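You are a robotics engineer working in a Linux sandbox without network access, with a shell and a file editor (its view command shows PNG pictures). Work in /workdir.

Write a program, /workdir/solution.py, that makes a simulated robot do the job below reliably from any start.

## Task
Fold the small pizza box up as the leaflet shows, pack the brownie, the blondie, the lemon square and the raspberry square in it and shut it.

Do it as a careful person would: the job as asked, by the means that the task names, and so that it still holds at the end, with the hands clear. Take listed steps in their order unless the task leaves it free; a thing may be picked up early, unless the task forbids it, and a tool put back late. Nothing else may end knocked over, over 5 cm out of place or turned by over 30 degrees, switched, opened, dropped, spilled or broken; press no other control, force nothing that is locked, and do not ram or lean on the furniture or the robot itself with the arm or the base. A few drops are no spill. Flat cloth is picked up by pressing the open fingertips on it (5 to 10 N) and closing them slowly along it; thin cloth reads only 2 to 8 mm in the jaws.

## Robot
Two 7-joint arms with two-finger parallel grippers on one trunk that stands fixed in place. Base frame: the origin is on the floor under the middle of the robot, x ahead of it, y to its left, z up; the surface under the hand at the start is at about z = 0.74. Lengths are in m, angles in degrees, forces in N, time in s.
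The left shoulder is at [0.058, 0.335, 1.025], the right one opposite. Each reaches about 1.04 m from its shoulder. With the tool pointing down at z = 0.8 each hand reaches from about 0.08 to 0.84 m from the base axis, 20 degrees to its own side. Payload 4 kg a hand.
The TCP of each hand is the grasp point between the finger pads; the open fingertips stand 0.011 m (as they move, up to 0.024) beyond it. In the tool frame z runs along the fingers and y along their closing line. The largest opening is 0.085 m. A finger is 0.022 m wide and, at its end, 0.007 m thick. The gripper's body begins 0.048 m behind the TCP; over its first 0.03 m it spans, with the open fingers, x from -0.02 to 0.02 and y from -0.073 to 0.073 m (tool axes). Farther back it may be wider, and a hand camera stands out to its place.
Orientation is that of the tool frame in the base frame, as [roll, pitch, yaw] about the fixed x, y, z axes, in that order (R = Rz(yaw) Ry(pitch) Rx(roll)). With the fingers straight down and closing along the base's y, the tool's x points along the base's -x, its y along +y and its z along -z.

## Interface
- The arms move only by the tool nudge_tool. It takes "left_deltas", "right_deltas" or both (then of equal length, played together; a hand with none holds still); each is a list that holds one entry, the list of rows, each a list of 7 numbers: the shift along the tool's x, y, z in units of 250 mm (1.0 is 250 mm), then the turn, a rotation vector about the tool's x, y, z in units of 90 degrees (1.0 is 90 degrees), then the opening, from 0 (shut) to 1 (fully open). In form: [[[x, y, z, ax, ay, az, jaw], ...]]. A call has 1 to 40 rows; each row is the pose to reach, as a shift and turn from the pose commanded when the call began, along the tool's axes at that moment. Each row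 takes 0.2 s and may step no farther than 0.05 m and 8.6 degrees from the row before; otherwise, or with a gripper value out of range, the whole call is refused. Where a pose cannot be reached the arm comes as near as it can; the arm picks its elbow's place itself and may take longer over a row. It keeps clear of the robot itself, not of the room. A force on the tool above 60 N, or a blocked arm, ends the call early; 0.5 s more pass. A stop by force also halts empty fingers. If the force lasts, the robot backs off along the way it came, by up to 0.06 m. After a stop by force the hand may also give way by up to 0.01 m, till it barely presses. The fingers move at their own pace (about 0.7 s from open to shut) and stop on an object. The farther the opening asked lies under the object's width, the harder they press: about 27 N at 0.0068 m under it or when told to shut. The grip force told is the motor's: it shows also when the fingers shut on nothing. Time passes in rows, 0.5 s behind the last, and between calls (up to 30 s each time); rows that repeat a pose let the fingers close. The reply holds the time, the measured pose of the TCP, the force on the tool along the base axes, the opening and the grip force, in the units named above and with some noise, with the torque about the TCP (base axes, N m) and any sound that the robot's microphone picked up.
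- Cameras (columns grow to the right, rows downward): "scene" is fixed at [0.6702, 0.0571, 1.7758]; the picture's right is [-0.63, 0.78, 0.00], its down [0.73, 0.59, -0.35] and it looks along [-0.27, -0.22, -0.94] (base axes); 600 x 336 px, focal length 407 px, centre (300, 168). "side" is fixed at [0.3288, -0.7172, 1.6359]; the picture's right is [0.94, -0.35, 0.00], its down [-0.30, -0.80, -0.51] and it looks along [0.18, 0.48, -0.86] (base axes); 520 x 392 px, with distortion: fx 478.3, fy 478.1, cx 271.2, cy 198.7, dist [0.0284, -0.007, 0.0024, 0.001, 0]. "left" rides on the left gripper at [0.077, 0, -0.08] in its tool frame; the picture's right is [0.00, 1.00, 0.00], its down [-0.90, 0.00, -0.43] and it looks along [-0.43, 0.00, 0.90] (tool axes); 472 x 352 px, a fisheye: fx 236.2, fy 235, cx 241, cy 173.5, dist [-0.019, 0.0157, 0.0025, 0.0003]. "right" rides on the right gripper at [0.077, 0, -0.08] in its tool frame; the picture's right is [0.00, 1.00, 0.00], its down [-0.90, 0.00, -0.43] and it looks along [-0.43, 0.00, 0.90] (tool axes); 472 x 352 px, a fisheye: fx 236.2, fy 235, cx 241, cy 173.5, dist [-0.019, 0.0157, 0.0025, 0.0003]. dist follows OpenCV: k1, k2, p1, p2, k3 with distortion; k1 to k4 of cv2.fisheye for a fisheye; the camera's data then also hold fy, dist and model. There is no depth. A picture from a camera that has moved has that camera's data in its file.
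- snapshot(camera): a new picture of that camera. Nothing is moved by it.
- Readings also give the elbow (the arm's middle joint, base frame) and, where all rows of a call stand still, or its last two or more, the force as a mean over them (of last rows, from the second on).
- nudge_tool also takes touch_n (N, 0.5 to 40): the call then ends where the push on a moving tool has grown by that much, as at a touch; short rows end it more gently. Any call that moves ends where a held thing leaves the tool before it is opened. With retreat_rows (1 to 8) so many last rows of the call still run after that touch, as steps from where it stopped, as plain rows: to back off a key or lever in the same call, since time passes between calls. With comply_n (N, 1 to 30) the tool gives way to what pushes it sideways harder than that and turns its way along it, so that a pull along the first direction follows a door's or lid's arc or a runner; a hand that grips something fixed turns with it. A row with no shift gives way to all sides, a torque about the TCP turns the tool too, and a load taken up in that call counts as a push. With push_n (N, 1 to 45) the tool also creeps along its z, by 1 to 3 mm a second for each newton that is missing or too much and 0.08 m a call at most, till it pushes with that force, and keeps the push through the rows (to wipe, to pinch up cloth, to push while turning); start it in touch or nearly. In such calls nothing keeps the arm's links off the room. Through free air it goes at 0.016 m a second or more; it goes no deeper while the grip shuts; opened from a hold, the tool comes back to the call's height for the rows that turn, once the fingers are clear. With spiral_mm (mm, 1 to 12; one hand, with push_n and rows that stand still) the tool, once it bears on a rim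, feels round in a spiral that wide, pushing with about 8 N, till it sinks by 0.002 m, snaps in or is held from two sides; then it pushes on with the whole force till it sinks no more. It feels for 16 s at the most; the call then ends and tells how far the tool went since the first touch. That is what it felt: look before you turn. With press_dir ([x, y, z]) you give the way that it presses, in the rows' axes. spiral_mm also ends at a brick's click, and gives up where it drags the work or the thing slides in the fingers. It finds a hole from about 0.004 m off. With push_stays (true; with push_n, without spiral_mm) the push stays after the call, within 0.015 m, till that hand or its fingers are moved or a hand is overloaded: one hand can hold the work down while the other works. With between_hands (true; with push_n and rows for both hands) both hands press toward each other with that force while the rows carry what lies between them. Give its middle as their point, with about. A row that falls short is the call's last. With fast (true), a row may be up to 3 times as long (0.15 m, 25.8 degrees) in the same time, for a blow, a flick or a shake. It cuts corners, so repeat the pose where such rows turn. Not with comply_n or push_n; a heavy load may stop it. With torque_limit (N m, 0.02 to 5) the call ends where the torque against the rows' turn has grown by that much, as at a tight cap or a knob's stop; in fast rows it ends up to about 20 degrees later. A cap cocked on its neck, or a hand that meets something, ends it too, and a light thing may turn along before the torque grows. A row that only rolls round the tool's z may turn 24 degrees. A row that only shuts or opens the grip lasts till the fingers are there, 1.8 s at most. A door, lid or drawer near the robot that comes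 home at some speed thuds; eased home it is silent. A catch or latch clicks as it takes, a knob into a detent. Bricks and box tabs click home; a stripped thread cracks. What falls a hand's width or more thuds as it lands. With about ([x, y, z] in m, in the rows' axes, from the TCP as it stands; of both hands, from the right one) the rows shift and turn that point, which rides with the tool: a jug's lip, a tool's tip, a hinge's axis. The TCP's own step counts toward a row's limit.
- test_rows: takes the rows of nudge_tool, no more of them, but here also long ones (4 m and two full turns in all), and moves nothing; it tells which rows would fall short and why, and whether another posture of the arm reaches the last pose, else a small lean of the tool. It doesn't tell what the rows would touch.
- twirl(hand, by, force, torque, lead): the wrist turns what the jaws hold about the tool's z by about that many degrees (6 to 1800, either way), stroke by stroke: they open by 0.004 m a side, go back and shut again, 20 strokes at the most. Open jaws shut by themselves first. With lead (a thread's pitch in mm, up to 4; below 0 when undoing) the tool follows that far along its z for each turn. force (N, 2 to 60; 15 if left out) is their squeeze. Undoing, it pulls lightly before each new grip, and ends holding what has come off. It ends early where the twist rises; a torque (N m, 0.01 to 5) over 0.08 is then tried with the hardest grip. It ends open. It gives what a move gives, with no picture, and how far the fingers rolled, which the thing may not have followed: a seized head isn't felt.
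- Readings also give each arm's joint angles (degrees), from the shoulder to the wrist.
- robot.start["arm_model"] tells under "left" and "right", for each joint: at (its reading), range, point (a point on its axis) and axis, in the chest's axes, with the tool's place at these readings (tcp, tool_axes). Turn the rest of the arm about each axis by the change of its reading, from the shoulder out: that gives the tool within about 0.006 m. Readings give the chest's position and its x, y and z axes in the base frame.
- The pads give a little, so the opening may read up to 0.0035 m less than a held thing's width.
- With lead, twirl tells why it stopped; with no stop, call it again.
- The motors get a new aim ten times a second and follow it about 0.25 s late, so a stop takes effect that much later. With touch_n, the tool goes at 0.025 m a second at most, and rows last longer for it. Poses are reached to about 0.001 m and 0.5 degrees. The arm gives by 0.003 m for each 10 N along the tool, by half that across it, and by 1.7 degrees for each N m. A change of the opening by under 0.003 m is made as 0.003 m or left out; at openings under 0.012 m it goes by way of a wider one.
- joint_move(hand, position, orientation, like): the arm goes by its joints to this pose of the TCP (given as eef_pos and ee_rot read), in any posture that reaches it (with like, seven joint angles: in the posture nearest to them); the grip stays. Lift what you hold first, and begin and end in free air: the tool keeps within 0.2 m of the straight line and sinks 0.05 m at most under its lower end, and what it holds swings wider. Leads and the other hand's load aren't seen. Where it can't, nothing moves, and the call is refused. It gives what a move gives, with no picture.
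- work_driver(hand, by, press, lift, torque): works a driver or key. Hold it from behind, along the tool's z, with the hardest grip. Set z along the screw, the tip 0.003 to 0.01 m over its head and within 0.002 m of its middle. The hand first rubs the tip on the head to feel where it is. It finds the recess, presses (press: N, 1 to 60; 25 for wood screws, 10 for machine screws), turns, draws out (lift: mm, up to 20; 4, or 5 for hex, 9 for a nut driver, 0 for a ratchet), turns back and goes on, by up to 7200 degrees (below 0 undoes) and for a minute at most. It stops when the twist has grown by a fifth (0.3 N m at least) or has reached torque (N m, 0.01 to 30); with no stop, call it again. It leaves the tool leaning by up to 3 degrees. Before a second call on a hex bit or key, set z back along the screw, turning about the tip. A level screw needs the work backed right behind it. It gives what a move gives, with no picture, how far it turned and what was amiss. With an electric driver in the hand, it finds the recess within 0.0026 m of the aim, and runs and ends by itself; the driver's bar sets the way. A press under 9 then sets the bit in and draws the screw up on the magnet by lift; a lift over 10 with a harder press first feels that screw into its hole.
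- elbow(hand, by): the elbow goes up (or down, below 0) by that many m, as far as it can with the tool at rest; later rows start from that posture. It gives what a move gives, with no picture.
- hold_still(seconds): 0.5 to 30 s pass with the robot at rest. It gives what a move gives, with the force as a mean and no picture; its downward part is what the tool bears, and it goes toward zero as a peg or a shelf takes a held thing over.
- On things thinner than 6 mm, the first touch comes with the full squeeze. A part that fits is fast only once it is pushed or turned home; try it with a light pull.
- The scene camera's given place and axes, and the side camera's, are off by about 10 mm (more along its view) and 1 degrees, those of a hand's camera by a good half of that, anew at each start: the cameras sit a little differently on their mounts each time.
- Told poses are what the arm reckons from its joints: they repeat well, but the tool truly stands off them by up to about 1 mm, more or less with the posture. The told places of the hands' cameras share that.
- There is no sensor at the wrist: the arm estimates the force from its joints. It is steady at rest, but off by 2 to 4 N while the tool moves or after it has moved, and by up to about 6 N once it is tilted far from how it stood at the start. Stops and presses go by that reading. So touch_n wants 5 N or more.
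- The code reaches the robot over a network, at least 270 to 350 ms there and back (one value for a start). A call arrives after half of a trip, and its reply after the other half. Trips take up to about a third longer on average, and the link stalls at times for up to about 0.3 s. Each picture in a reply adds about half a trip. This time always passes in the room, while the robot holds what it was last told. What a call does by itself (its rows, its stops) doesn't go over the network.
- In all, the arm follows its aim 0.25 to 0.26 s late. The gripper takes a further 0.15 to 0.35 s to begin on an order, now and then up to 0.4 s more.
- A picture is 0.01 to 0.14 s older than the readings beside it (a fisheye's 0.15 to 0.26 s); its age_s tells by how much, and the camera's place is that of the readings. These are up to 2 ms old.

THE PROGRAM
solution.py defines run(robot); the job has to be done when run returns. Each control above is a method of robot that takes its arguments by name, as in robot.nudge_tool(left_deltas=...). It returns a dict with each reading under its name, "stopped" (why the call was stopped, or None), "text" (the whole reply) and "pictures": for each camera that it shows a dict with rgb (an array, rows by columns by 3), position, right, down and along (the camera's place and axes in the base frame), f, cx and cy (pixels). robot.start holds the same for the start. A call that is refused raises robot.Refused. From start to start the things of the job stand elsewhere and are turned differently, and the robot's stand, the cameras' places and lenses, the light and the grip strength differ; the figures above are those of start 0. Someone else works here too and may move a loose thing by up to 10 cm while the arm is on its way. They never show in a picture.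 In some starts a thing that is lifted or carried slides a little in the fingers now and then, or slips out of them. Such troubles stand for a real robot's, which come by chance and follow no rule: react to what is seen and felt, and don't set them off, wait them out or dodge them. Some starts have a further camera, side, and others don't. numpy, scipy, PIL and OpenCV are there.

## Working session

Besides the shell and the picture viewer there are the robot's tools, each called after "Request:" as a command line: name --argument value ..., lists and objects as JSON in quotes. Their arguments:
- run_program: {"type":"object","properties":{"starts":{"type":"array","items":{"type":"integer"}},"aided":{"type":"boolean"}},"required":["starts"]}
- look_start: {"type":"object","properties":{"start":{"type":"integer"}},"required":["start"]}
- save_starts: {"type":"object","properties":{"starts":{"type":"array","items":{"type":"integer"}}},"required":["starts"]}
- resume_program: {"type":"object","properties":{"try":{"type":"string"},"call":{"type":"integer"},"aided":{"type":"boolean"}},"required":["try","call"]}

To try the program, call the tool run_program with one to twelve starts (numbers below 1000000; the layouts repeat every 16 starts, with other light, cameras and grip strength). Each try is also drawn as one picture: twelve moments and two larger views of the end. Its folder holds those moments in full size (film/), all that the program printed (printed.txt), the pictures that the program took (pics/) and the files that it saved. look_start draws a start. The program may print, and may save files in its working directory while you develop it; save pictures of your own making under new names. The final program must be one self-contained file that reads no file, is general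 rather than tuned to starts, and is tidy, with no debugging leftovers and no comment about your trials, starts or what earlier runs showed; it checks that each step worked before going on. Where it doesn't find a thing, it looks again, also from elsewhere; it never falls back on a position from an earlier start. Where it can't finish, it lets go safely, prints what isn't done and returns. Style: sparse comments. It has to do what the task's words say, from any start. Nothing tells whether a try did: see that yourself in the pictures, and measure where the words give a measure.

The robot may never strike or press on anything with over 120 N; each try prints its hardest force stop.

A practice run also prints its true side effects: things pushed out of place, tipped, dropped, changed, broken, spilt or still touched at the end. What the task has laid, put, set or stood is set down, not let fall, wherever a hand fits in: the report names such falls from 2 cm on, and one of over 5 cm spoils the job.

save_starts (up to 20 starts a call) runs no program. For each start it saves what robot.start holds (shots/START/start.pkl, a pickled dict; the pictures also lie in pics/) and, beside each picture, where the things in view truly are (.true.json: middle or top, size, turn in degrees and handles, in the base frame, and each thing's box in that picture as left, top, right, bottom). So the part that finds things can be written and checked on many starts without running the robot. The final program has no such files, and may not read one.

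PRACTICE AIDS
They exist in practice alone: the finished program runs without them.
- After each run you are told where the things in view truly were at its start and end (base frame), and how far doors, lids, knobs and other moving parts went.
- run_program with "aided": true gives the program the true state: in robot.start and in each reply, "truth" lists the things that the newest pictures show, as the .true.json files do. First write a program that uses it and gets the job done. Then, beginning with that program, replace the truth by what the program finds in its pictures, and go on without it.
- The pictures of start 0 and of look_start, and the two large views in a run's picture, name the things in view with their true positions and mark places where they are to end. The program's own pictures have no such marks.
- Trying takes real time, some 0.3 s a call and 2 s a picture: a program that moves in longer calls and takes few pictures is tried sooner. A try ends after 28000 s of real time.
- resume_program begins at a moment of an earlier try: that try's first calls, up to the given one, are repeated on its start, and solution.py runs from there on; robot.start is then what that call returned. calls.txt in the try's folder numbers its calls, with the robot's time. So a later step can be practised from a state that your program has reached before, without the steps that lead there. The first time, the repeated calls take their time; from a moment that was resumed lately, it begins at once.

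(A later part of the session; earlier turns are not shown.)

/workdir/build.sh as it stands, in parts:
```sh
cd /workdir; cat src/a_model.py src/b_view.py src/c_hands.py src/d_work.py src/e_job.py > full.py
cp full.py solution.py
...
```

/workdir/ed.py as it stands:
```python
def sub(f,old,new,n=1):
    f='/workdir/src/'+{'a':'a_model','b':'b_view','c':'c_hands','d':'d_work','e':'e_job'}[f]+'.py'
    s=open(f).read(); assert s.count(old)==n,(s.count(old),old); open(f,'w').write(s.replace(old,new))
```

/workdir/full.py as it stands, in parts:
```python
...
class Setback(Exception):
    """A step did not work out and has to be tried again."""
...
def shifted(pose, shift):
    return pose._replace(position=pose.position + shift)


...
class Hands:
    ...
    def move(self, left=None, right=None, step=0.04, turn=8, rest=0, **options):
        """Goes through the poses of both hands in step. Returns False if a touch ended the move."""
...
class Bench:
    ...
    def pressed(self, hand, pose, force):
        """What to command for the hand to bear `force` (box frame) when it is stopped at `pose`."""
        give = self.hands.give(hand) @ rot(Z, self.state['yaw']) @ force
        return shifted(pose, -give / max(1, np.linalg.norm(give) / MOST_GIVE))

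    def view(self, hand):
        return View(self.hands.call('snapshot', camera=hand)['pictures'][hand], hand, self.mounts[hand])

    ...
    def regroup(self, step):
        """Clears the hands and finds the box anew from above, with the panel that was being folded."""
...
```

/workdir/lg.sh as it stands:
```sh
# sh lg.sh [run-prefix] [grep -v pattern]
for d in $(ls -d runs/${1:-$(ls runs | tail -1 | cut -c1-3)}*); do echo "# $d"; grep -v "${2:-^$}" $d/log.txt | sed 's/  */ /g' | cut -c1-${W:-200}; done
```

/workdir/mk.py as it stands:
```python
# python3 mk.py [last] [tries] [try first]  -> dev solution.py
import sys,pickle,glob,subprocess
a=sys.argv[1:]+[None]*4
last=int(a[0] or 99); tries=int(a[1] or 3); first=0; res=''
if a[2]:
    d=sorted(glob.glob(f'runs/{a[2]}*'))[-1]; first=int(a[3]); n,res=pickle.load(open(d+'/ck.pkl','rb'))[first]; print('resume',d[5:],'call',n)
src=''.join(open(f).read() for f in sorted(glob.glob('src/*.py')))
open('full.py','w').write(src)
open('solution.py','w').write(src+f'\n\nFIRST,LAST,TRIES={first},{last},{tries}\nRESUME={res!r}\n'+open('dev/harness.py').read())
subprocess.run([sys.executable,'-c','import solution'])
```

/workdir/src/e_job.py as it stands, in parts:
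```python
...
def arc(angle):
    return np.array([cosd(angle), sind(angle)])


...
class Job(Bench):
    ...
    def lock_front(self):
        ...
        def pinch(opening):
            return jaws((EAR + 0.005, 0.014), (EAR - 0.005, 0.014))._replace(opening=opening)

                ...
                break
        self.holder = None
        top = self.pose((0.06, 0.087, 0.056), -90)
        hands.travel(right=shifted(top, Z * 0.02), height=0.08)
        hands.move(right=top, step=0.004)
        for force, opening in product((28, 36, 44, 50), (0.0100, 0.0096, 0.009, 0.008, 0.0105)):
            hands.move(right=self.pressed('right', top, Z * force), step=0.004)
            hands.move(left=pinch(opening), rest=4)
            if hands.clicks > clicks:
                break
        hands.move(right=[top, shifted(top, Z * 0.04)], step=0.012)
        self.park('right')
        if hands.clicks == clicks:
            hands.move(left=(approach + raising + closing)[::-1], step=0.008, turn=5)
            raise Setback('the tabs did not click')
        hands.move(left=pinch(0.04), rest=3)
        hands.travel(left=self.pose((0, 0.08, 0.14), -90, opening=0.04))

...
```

```bash
cd /workdir; sh lg.sh 047 | sed 's/\[[0-9]*\] [0-9]*s //; s/lock_front<front//' | awk '/travel<lock_front/,0'
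```

```text
travel<lock_front gl=0.0120/3.3 y=-0.161 yaw=-4
 gl=0.0120/2.8 
 R[0,-2,26] gl=0.0112/1.4 iw=108 wt=69 fw=89.9
 R[0,-2,26] gl=0.0104/1.0 iw=108.6 wt=69.7
 R[0,-2,26] gl=0.0104/1.3 
 R[0,-2,26] gl=0.0104/0.7 yaw=-3
 R[0,-2,26] gl=0.0104/1.2 
 R[0,-2,26] gl=0.0104/6.1 
 R[0,-2,26] gl=0.0104/6.7 
 R[0,-2,26] gl=0.0104/8.5 
 R[0,-2,26] gl=0.0104/8.1 
 R[0,-2,26] gl=0.0104/0.6 
 R[0,-1,34] gl=0.0104/1.1 
 R[1,-1,34] gl=0.0104/1.1 
 R[0,-1,34] gl=0.0104/0.5 
 R[0,-1,34] gl=0.0104/1.1 
 R[0,-1,34] gl=0.0104/1.3 
 R[0,-1,34] gl=0.0104/6.4 
 R[0,-1,34] gl=0.0104/6.9 
 R[1,-1,34] gl=0.0104/7.0 
 R[0,-1,34] gl=0.0104/6.6 
 R[0,-1,34] 
 R[-1,-2,42] 
 R[-1,-2,42] gl=0.0108/0.3 
 R[-1,-2,42] 
 R[-1,-2,42] gl=0.0108/0.3 iw=108.1
 R[-1,-2,42] 
 R[-1,-2,42] gl=0.0108/4.0 
 R[-1,-2,42] gl=0.0108/4.4 
 R[-1,-2,42] gl=0.0104/11.0 iw=108.7
 R[-1,-2,42] gl=0.0104/11.0 
 R[-1,-2,42] gl=0.0108/0.6 
 R[0,-3,48] gl=0.0108/0.9 iw=108.1 wt=70.2
 R[0,-3,48] gl=0.0108/0.5 
 R[0,-3,48] gl=0.0108/1.0 
 R[0,-3,48] gl=0.0108/0.9 
 R[0,-3,48] gl=0.0108/1.3 
 R[0,-3,48] gl=0.0108/7.3 
 R[0,-3,48] gl=0.0108/6.3 
 R[0,-3,48] gl=0.0108/7.0 
 R[0,-3,48] gl=0.0108/6.7 
 R[0,-3,48] gl=0.0108/1.3 
 gl=0.0104/0.8 y=-0.163 iw=113.3 wt=64.5
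travel<park gl=0.0108/1.2 iw=114.3 wt=63.1
 x=0.458 y=-0.194 yaw=-2 wt=40.1 iw=80 fw=52
 SETBACK the tabs did not click
END yaw=-2 tilt=0 bw=-0 lid=0 nbe=88 nw=0 fw=0 fbe=89 flap=0 ns=92 fs=92 nfe=89 fw=52 wt=40 iw=80 ffe=89 t=544 cpu=1
```

```bash
cd /workdir; python3 - <<'E'
from ed import sub
sub('e','''        for force, opening in product((28, 36, 44, 50), (0.0100, 0.0096, 0.009, 0.008, 0.0105)):
            hands.move(right=self.pressed('right', top, Z * force), step=0.004)
            hands.move(left=pinch(opening), rest=4)
''','''        hands.move(left=pinch(0.0075), rest=4)
        for force in range(12, 55, 4):
            hands.move(right=self.pressed('right', top, Z * force), step=0.004, rest=3)
''')
E
python3 mk.py 8 1 046_start8 8
```

```text
resume 046_start8 call 130
```

Request:
resume_program --try "046_start8" --call 130 --aided true

```text
start 8: the program ran to its end; ended at 501 s after 50 calls; force stops 0; side effects: none; picture: runs/048_start8/film.png
truly, at the start (base frame, m): small pizza box middle [0.535, -0.174, 0.741], turned 141.0 degrees; brownie middle [0.445, 0.229, 0.762], turned -19.0 degrees; small pizza box inside top [0.534, -0.176, 0.743], turned 141.0 degrees; blondie middle [0.524, 0.196, 0.762], turned -26.0 degrees; lemon square middle [0.483, 0.322, 0.762], turned -24.0 degrees; raspberry square middle [0.562, 0.289, 0.762], turned -17.0 degrees; small pizza box right side middle [0.447, -0.104, 0.741], turned to 0.0 degrees (shut 90.0, open 0.0); small pizza box back wall middle [0.462, -0.266, 0.741], turned to -0.0 degrees (shut 90.0, open 0.0); small pizza box front wall middle [0.608, -0.083, 0.741], turned to -0.0 degrees (shut 90.0, open 0.0); small pizza box left side middle [0.622, -0.244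, 0.741], turned to 0.0 degrees (shut 90.0, open 0.0); small pizza box right back ear middle [0.374, -0.196, 0.741], turned to 0.0 degrees (shut 90.0, open 0.0); small pizza box wall top middle [0.626, -0.06, 0.741], turned to -0.0 degrees (shut 90.0, open 0.0); small pizza box right front ear middle [0.521, -0.013, 0.741], turned to -0.0 degrees (shut 90.0, open 0.0); small pizza box left back ear middle [0.55, -0.335, 0.741], turned to 0.0 degrees (shut 90.0, open 0.0); small pizza box left front ear middle [0.696, -0.152, 0.741], turned to -0.0 degrees (shut 90.0, open 0.0); small pizza box inner wall middle [0.644, -0.038, 0.741], turned to 0.0 degrees (shut 90.0, open 0.0)
truly, at the end (base frame, m): small pizza box middle [0.457, -0.191, 0.742], turned 177.0 degrees; brownie middle [0.445, 0.229, 0.762], turned -19.0 degrees; small pizza box inside top [0.456, -0.193, 0.743], turned 177.0 degrees; blondie middle [0.524, 0.196, 0.762], turned -26.0 degrees; lemon square middle [0.483, 0.322, 0.762], turned -24.0 degrees; raspberry square middle [0.562, 0.289, 0.762], turned -17.0 degrees; small pizza box wall top middle [0.462, -0.069, 0.785], turned to 38.7 degrees (shut 90.0, open 0.0); small pizza box inner wall middle [0.461, -0.094, 0.792], turned to 80.4 degrees (shut 90.0, open 0.0); small pizza box front wall middle [0.461, -0.084, 0.762], turned to 52.3 degrees (shut 90.0, open 0.0); small pizza box right front ear middle [0.404, -0.1, 0.766], turned to 88.8 degrees (shut 90.0, open 0.0); small pizza box left front ear middle [0.517, -0.105, 0.766], turned to 88.8 degrees (shut 90.0, open 0.0); small pizza box right side middle [0.371, -0.188, 0.767], turned to 91.7 degrees (shut 90.0, open 0.0); small pizza box left side middle [0.542, -0.195, 0.767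], turned to 91.7 degrees (shut 90.0, open 0.0); small pizza box lid flap middle [0.442, -0.528, 0.742], turned to 0.0 degrees (shut 90.0, open 0.0); small pizza box lid middle [0.446, -0.42, 0.741], turned to 0.0 degrees (shut 90.0, open 0.0); small pizza box right lid wing middle [0.344, -0.419, 0.742], turned to 0.1 degrees (shut 90.0, open 0.0)
truly, parts that move: small pizza box right side turns from 90 (shut) to 0 (open) degrees: 0 at the start, 0 to 91.9 on the way, 91.7 at the end; small pizza box back wall turns from 90 (shut) to 0 (open) degrees: -0 at the start, -0.3 to 0.1 on the way, -0 at the end; small pizza box front wall turns from 90 (shut) to 0 (open) degrees: -0 at the start, -0 to 90.6 on the way, 52.3 at the end; small pizza box left side turns from 90 (shut) to 0 (open) degrees: 0 at the start, 0 to 91.9 on the way, 91.7 at the end; small pizza box right back ear turns from 90 (shut) to 0 (open) degrees: 0 at the start, 0 to 88.1 on the way, 87.9 at the end; small pizza box wall top turns from 90 (shut) to 0 (open) degrees: -0 at the start, -0 to 71.4 on the way, 38.7 at the end; small pizza box right front ear turns from 90 (shut) to 0 (open) degrees: -0 at the start, -0 to 92.4 on the way, 88.8 at the end; small pizza box left back ear turns from 90 (shut) to 0 (open) degrees: 0 at the start, 0 to 88.7 on the way, 88.6 at the end
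```

```bash
cd /workdir; sh lg.sh 048 | sed 's/\[[0-9]*\] [0-9]*s //; s/lock_front<front//' | awk '/travel<lock_front/,0'
```

```text
travel<lock_front gl=0.0120/3.5 y=-0.161
 gl=0.0120/3.7 
 gl=0.0100/10.8 wt=56
 R[2,-2,12] gl=0.0092/8.5 wt=59
 R[1,-2,17] gl=0.0092/8.0 iw=120
 R[0,-2,21] gl=0.0092/8.0 x=0.457
 R[1,-3,24] gl=0.0092/8.8 iw=118.7 wt=60.8
 R[0,-4,28] gl=0.0092/8.7 iw=112.8 wt=67.1
 R[0,-3,31] gl=0.0092/8.4 iw=111.7 wt=68.2
 R[2,-3,34] gl=0.0092/9.2 iw=111.0 fw=90.0 wt=69.0
 R[1,-3,38] gl=0.0092/9.2 iw=110.2 wt=69.8
 R[1,-3,42] gl=0.0096/9.1 iw=109.6 wt=70.4
 R[1,-2,44] gl=0.0096/9.1 iw=109.1 wt=70.9
 R[0,-3,48] gl=0.0096/8.5 wt=71.4
 gl=0.0092/8.8 iw=110.6 wt=69.5
travel<park gl=0.0092/8.6 iw=112.0 wt=67.9
 y=-0.191 wt=38.7 iw=80 fw=52
 SETBACK the tabs did not click
END yaw=-3 tilt=0 bw=-0 lid=0 nbe=88 nw=0 fw=0 fbe=89 flap=0 ns=92 fs=92 nfe=89 fw=52 wt=39 iw=80 ffe=89 t=501 cpu=1
```

```bash
cd /workdir; python3 - <<'E'
from ed import sub
sub('e','''        hands.move(left=pinch(0.0075), rest=4)
        for force in range(12, 55, 4):
            hands.move(right=self.pressed('right', top, Z * force), step=0.004, rest=3)
''','''        hands.move(right=[self.pressed('right', top, Z * 15), self.pressed('right', top, 24 * np.r_[0, arc(65)])], step=0.004)
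        for opening in (0, 0.0105):
            hands.move(left=pinch(opening), rest=4)
        for force in range(24, 55, 3):
            hands.move(right=self.pressed('right', top, force * np.r_[0, arc(65)]), step=0.004, rest=3)
''')
E
python3 mk.py 8 1 046_start8 8
```

```text
resume 046_start8 call 130
```

Request:
resume_program --try "046_start8" --call 130 --aided true

```text
start 8: the program ran to its end; ended at 505 s after 52 calls; force stops 0; side effects: none; picture: runs/049_start8/film.png
truly, at the start (base frame, m): small pizza box middle [0.535, -0.174, 0.741], turned 141.0 degrees; brownie middle [0.445, 0.229, 0.762], turned -19.0 degrees; small pizza box inside top [0.534, -0.176, 0.743], turned 141.0 degrees; blondie middle [0.524, 0.196, 0.762], turned -26.0 degrees; lemon square middle [0.483, 0.322, 0.762], turned -24.0 degrees; raspberry square middle [0.562, 0.289, 0.762], turned -17.0 degrees; small pizza box right side middle [0.447, -0.104, 0.741], turned to 0.0 degrees (shut 90.0, open 0.0); small pizza box back wall middle [0.462, -0.266, 0.741], turned to -0.0 degrees (shut 90.0, open 0.0); small pizza box front wall middle [0.608, -0.083, 0.741], turned to -0.0 degrees (shut 90.0, open 0.0); small pizza box left side middle [0.622, -0.244, 0.741], turned to 0.0 degrees (shut 90.0, open 0.0); small pizza box right back ear middle [0.374, -0.196, 0.741], turned to 0.0 degrees (shut 90.0, open 0.0); small pizza box wall top middle [0.626, -0.06, 0.741], turned to -0.0 degrees (shut 90.0, open 0.0); small pizza box right front ear middle [0.521, -0.013, 0.741], turned to -0.0 degrees (shut 90.0, open 0.0); small pizza box left back ear middle [0.55, -0.335, 0.741], turned to 0.0 degrees (shut 90.0, open 0.0); small pizza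 box left front ear middle [0.696, -0.152, 0.741], turned to -0.0 degrees (shut 90.0, open 0.0); small pizza box inner wall middle [0.644, -0.038, 0.741], turned to 0.0 degrees (shut 90.0, open 0.0)
truly, at the end (base frame, m): small pizza box middle [0.458, -0.195, 0.742], turned 179.0 degrees; brownie middle [0.445, 0.229, 0.762], turned -19.0 degrees; small pizza box inside top [0.458, -0.197, 0.743], turned 179.0 degrees; blondie middle [0.524, 0.196, 0.762], turned -26.0 degrees; lemon square middle [0.483, 0.322, 0.762], turned -24.0 degrees; raspberry square middle [0.562, 0.289, 0.762], turned -17.0 degrees; small pizza box wall top middle [0.461, -0.072, 0.785], turned to 40.8 degrees (shut 90.0, open 0.0); small pizza box inner wall middle [0.46, -0.098, 0.792], turned to 79.7 degrees (shut 90.0, open 0.0); small pizza box front wall middle [0.46, -0.088, 0.762], turned to 52.3 degrees (shut 90.0, open 0.0); small pizza box right front ear middle [0.403, -0.105, 0.766], turned to 88.8 degrees (shut 90.0, open 0.0); small pizza box left front ear middle [0.516, -0.107, 0.766], turned to 88.8 degrees (shut 90.0, open 0.0); small pizza box right side middle [0.372, -0.193, 0.767], turned to 91.7 degrees (shut 90.0, open 0.0); small pizza box left side middle [0.544, -0.197, 0.767], turned to 91.7 degrees (shut 90.0, open 0.0); small pizza box lid flap middle [0.45, -0.532, 0.742], turned to 0.2 degrees (shut 90.0, open 0.0); small pizza box right lid wing middle [0.351, -0.425, 0.742], turned to 0.1 degrees (shut 90.0, open 0.0); small pizza box lid middle [0.453, -0.424, 0.742], turned to -0.0 degrees (shut 90.0, open 0.0)
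truly, parts that move: small pizza box right side turns from 90 (shut) to 0 (open) degrees: 0 at the start, 0 to 91.9 on the way, 91.7 at the end; small pizza box back wall turns from 90 (shut) to 0 (open) degrees: -0 at the start, -0 to -0 on the way, -0 at the end; small pizza box front wall turns from 90 (shut) to 0 (open) degrees: -0 at the start, -0 to 90.6 on the way, 52.3 at the end; small pizza box left side turns from 90 (shut) to 0 (open) degrees: 0 at the start, 0 to 91.9 on the way, 91.7 at the end; small pizza box right back ear turns from 90 (shut) to 0 (open) degrees: 0 at the start, 0 to 88.1 on the way, 87.9 at the end; small pizza box wall top turns from 90 (shut) to 0 (open) degrees: -0 at the start, -0 to 71.7 on the way, 40.8 at the end; small pizza box right front ear turns from 90 (shut) to 0 (open) degrees: -0 at the start, -0 to 91.7 on the way, 88.8 at the end; small pizza box left back ear turns from 90 (shut) to 0 (open) degrees: 0 at the start, 0 to 88.7 on the way, 88.6 at the end
```

```bash
cd /workdir; sh lg.sh 049 | sed 's/\[[0-9]*\] [0-9]*s //; s/lock_front<front//' | awk '/travel<lock_front/,0'
```

```text
travel<lock_front gl=0.0120/2.8 y=-0.161
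 gl=0.0120/3.0 
 R[0,8,22] gl=0.0116/1.0 iw=111 wt=66
 R[0,5,23] gl=0.0092/42.5 iw=114.0
 R[0,5,23] gl=0.0100/0.5 iw=111.5 wt=67.5
 R[0,5,23] gl=0.0100/0.9 iw=110.8 wt=68.3
 R[-1,7,26] iw=109.9 fw=90.0 wt=69.2
 R[0,7,27] gl=0.0100/0.7 iw=109.2 wt=70.0
 R[0,8,30] gl=0.0100/0.3 iw=108.7 wt=70.5
 R[-1,8,33] gl=0.0104/0.8 
 R[-1,9,36] gl=0.0104/0.5 iw=107.9 wt=71.2
 R[-2,10,39] gl=0.0104/1.0 
 R[-1,11,40] gl=0.0104/0.9 
 R[-1,11,40] gl=0.0104/0.6 
 R[-1,11,42] gl=0.0104/0.7 wt=71.7
 R[-1,11,42] gl=0.0104/0.8 
 gl=0.0108/2.2 iw=112.1 wt=65.7
travel<park gl=0.0108/1.4 iw=113.4 wt=64.3
 x=0.458 y=-0.195 yaw=-1 wt=40.8 iw=80 fw=52
 SETBACK the tabs did not click
END yaw=-1 tilt=0 bw=-0 lid=-0 nbe=88 nw=0 fw=0 fbe=89 flap=0 ns=92 fs=92 nfe=89 fw=52 wt=41 iw=80 ffe=89 t=504 cpu=1
```

```bash
cd /workdir; python3 - <<'E'
from ed import sub
s=open('src/e_job.py').read()
a=s.index("        hands.move(right=[self.pressed('right', top, Z * 15)"); b=s.index("            if hands.clicks > clicks:\n                break\n        hands.move(right=[top, shifted")
s=s[:a]+'''        for force in (28, 34, 40, 46, 52):
            hands.move(right=self.pressed('right', top, Z * force), step=0.004)
            hands.move(left=pinch(0), rest=4)
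            hands.move(left=pinch(0.0075), rest=4)
            hands.move(left=self.pressed('left', shifted(pinch(0.0075), -Z * 0.004), Z * 28), step=0.003, rest=2)
            hands.move(left=[pinch(0.0075), pinch(0.0105)], rest=4)
'''+s[b:]
open('src/e_job.py','w').write(s)
E
python3 mk.py 8 1 046_start8 8
```

```text
resume 046_start8 call 130
```

Request:
resume_program --try "046_start8" --call 130 --aided true

```text
start 8: the program ran to its end; ended at 517 s after 57 calls; force stops 0; side effects: none; picture: runs/050_start8/film.png
truly, at the start (base frame, m): small pizza box middle [0.535, -0.174, 0.741], turned 141.0 degrees; brownie middle [0.445, 0.229, 0.762], turned -19.0 degrees; small pizza box inside top [0.534, -0.176, 0.743], turned 141.0 degrees; blondie middle [0.524, 0.196, 0.762], turned -26.0 degrees; lemon square middle [0.483, 0.322, 0.762], turned -24.0 degrees; raspberry square middle [0.562, 0.289, 0.762], turned -17.0 degrees; small pizza box right side middle [0.447, -0.104, 0.741], turned to 0.0 degrees (shut 90.0, open 0.0); small pizza box back wall middle [0.462, -0.266, 0.741], turned to -0.0 degrees (shut 90.0, open 0.0); small pizza box front wall middle [0.608, -0.083, 0.741], turned to -0.0 degrees (shut 90.0, open 0.0); small pizza box left side middle [0.622, -0.244, 0.741], turned to 0.0 degrees (shut 90.0, open 0.0); small pizza box right back ear middle [0.374, -0.196, 0.741], turned to 0.0 degrees (shut 90.0, open 0.0); small pizza box wall top middle [0.626, -0.06, 0.741], turned to -0.0 degrees (shut 90.0, open 0.0); small pizza box right front ear middle [0.521, -0.013, 0.741], turned to -0.0 degrees (shut 90.0, open 0.0); small pizza box left back ear middle [0.55, -0.335, 0.741], turned to 0.0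 degrees (shut 90.0, open 0.0); small pizza box left front ear middle [0.696, -0.152, 0.741], turned to -0.0 degrees (shut 90.0, open 0.0); small pizza box inner wall middle [0.644, -0.038, 0.741], turned to 0.0 degrees (shut 90.0, open 0.0)
truly, at the end (base frame, m): small pizza box middle [0.454, -0.159, 0.742], turned 176.0 degrees; brownie middle [0.445, 0.229, 0.762], turned -19.0 degrees; small pizza box inside top [0.454, -0.16, 0.743], turned 176.0 degrees; blondie middle [0.524, 0.196, 0.762], turned -26.0 degrees; lemon square middle [0.483, 0.322, 0.762], turned -24.0 degrees; raspberry square middle [0.562, 0.289, 0.762], turned -17.0 degrees; small pizza box wall top middle [0.459, -0.07, 0.793], turned to 89.8 degrees (shut 90.0, open 0.0); small pizza box inner wall middle [0.459, -0.074, 0.767], turned to 89.4 degrees (shut 90.0, open 0.0); small pizza box front wall middle [0.46, -0.067, 0.767], turned to 89.5 degrees (shut 90.0, open 0.0); small pizza box lid flap middle [0.433, -0.495, 0.742], turned to 0.0 degrees (shut 90.0, open 0.0); small pizza box right side middle [0.368, -0.153, 0.767], turned to 91.5 degrees (shut 90.0, open 0.0); small pizza box left side middle [0.539, -0.164, 0.767], turned to 91.5 degrees (shut 90.0, open 0.0); small pizza box lid middle [0.439, -0.387, 0.741], turned to 0.0 degrees (shut 90.0, open 0.0); small pizza box right lid wing middle [0.337, -0.384, 0.742], turned to 0.1 degrees (shut 90.0, open 0.0); small pizza box right back ear middle [0.391, -0.244, 0.766], turned to 87.9 degrees (shut 90.0, open 0.0); small pizza box left back ear middle [0.505, -0.251, 0.766], turned to 88.6 degrees (shut 90.0, open 0.0)
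truly, parts that move: small pizza box right side turns from 90 (shut) to 0 (open) degrees: 0 at the start, 0 to 91.9 on the way, 91.5 at the end; small pizza box back wall turns from 90 (shut) to 0 (open) degrees: -0 at the start, -0.1 to -0 on the way, -0 at the end; small pizza box front wall turns from 90 (shut) to 0 (open) degrees: -0 at the start, -0 to 90.6 on the way, 89.5 at the end; small pizza box left side turns from 90 (shut) to 0 (open) degrees: 0 at the start, 0 to 91.9 on the way, 91.5 at the end; small pizza box right back ear turns from 90 (shut) to 0 (open) degrees: 0 at the start, 0 to 88.1 on the way, 87.9 at the end; small pizza box wall top turns from 90 (shut) to 0 (open) degrees: -0 at the start, -0 to 91.3 on the way, 89.8 at the end; small pizza box right front ear turns from 90 (shut) to 0 (open) degrees: -0 at the start, -0 to 91.5 on the way, 89.6 at the end; small pizza box left back ear turns from 90 (shut) to 0 (open) degrees: 0 at the start, 0 to 88.7 on the way, 88.6 at the end
The box is folded, packed and shut.
```

```bash
cd /workdir; sh lg.sh 050 | sed 's/\[[0-9]*\] [0-9]*s //; s/lock_front<front//' | awk '/travel<lock_front/,0'
```

```text
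travel<lock_front gl=0.0120/4.1 
 gl=0.0120/2.6 
 R[1,-2,26] gl=0.0112/1.5 iw=108 wt=70
 R[1,-2,26] gl=0.0092/37.2 iw=110.7 fw=90.0
 R[1,-2,26] gl=0.0092/7.6 
 L[0,0,22] R[1,-2,26] gl=0.0096/7.7 iw=109.8 wt=70.2
 R[1,-1,26] y=-0.159 yaw=-4 iw=109.0 wt=69.6
 R[1,-1,32] 
 R[1,-2,32] gl=0.0096/43.8 yaw=-3 iw=110.3
 R[0,-2,32] gl=0.0096/8.3 
 L[1,-1,21] R[1,-2,32] gl=0.0096/8.2 iw=109.2 wt=70.9
 R[-1,-2,33] gl=0.0112/0.7 yaw=-4 iw=107.1 wt=71.7
 R[0,-2,37] gl=0.0112/0.4 wt=72.2
 R[0,-3,36] gl=0.0096/43.7 yaw=-3 iw=102.5 wt=77.9
 R[1,-3,35] gl=0.0096/8.4 iw=94.7 wt=85.9
 !! heard: click, click
 L[-3,0,22] R[2,-3,34] gl=0.0096/7.8 iw=89 wt=91
 R[1,-3,35] gl=0.0108/0.6 yaw=-4
 gl=0.0108/0.4 
 
 fit p4 err -0.7 -1.2 0.5 sh1.00 
 MEASURE front wall 89 true 90
withdraw 
END yaw=-4 tilt=0 bw=-0 lid=0 nbe=88 nw=0 fw=0 fbe=89 flap=0 ns=92 fs=92 nfe=90 fw=90 wt=90 iw=89 ffe=90 t=517 cpu=1
```

```bash
cd /workdir
python3 - <<'E'
from ed import sub
sub('e','for force in (28, 34, 40, 46, 52):','for force in (38, 42, 46, 50, 52, 52, 52, 52):')
sub('e',"""            raise Setback('the tabs did not click')""","""            self.state.update({'front wall': 52, 'wall top': 39, 'inner wall': 80})
            raise Setback('the tabs did not click')""")
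E
cat > sm.sh <<'E'
for d in $(ls -d runs/$1*); do echo "# $d $(grep -c 'gl=0.00[0-9]*/[3-5][0-9]' $d/log.txt)"; grep -E "^===|SETBACK|END|FAILED|REFUSED|!!|Error" $d/log.txt | grep -v "heard: click\|left the tool" | awk '/^===/{h=$0;next}{if(h&&$1!="END"){print h;h=""};print}' | sed 's/, approached as far as the arm can//; s/(1 is at the shoulder)//; s/  */ /g' | cut -c1-150 | uniq; done
E
python3 mk.py 17 3
```

```text
(no output)
```

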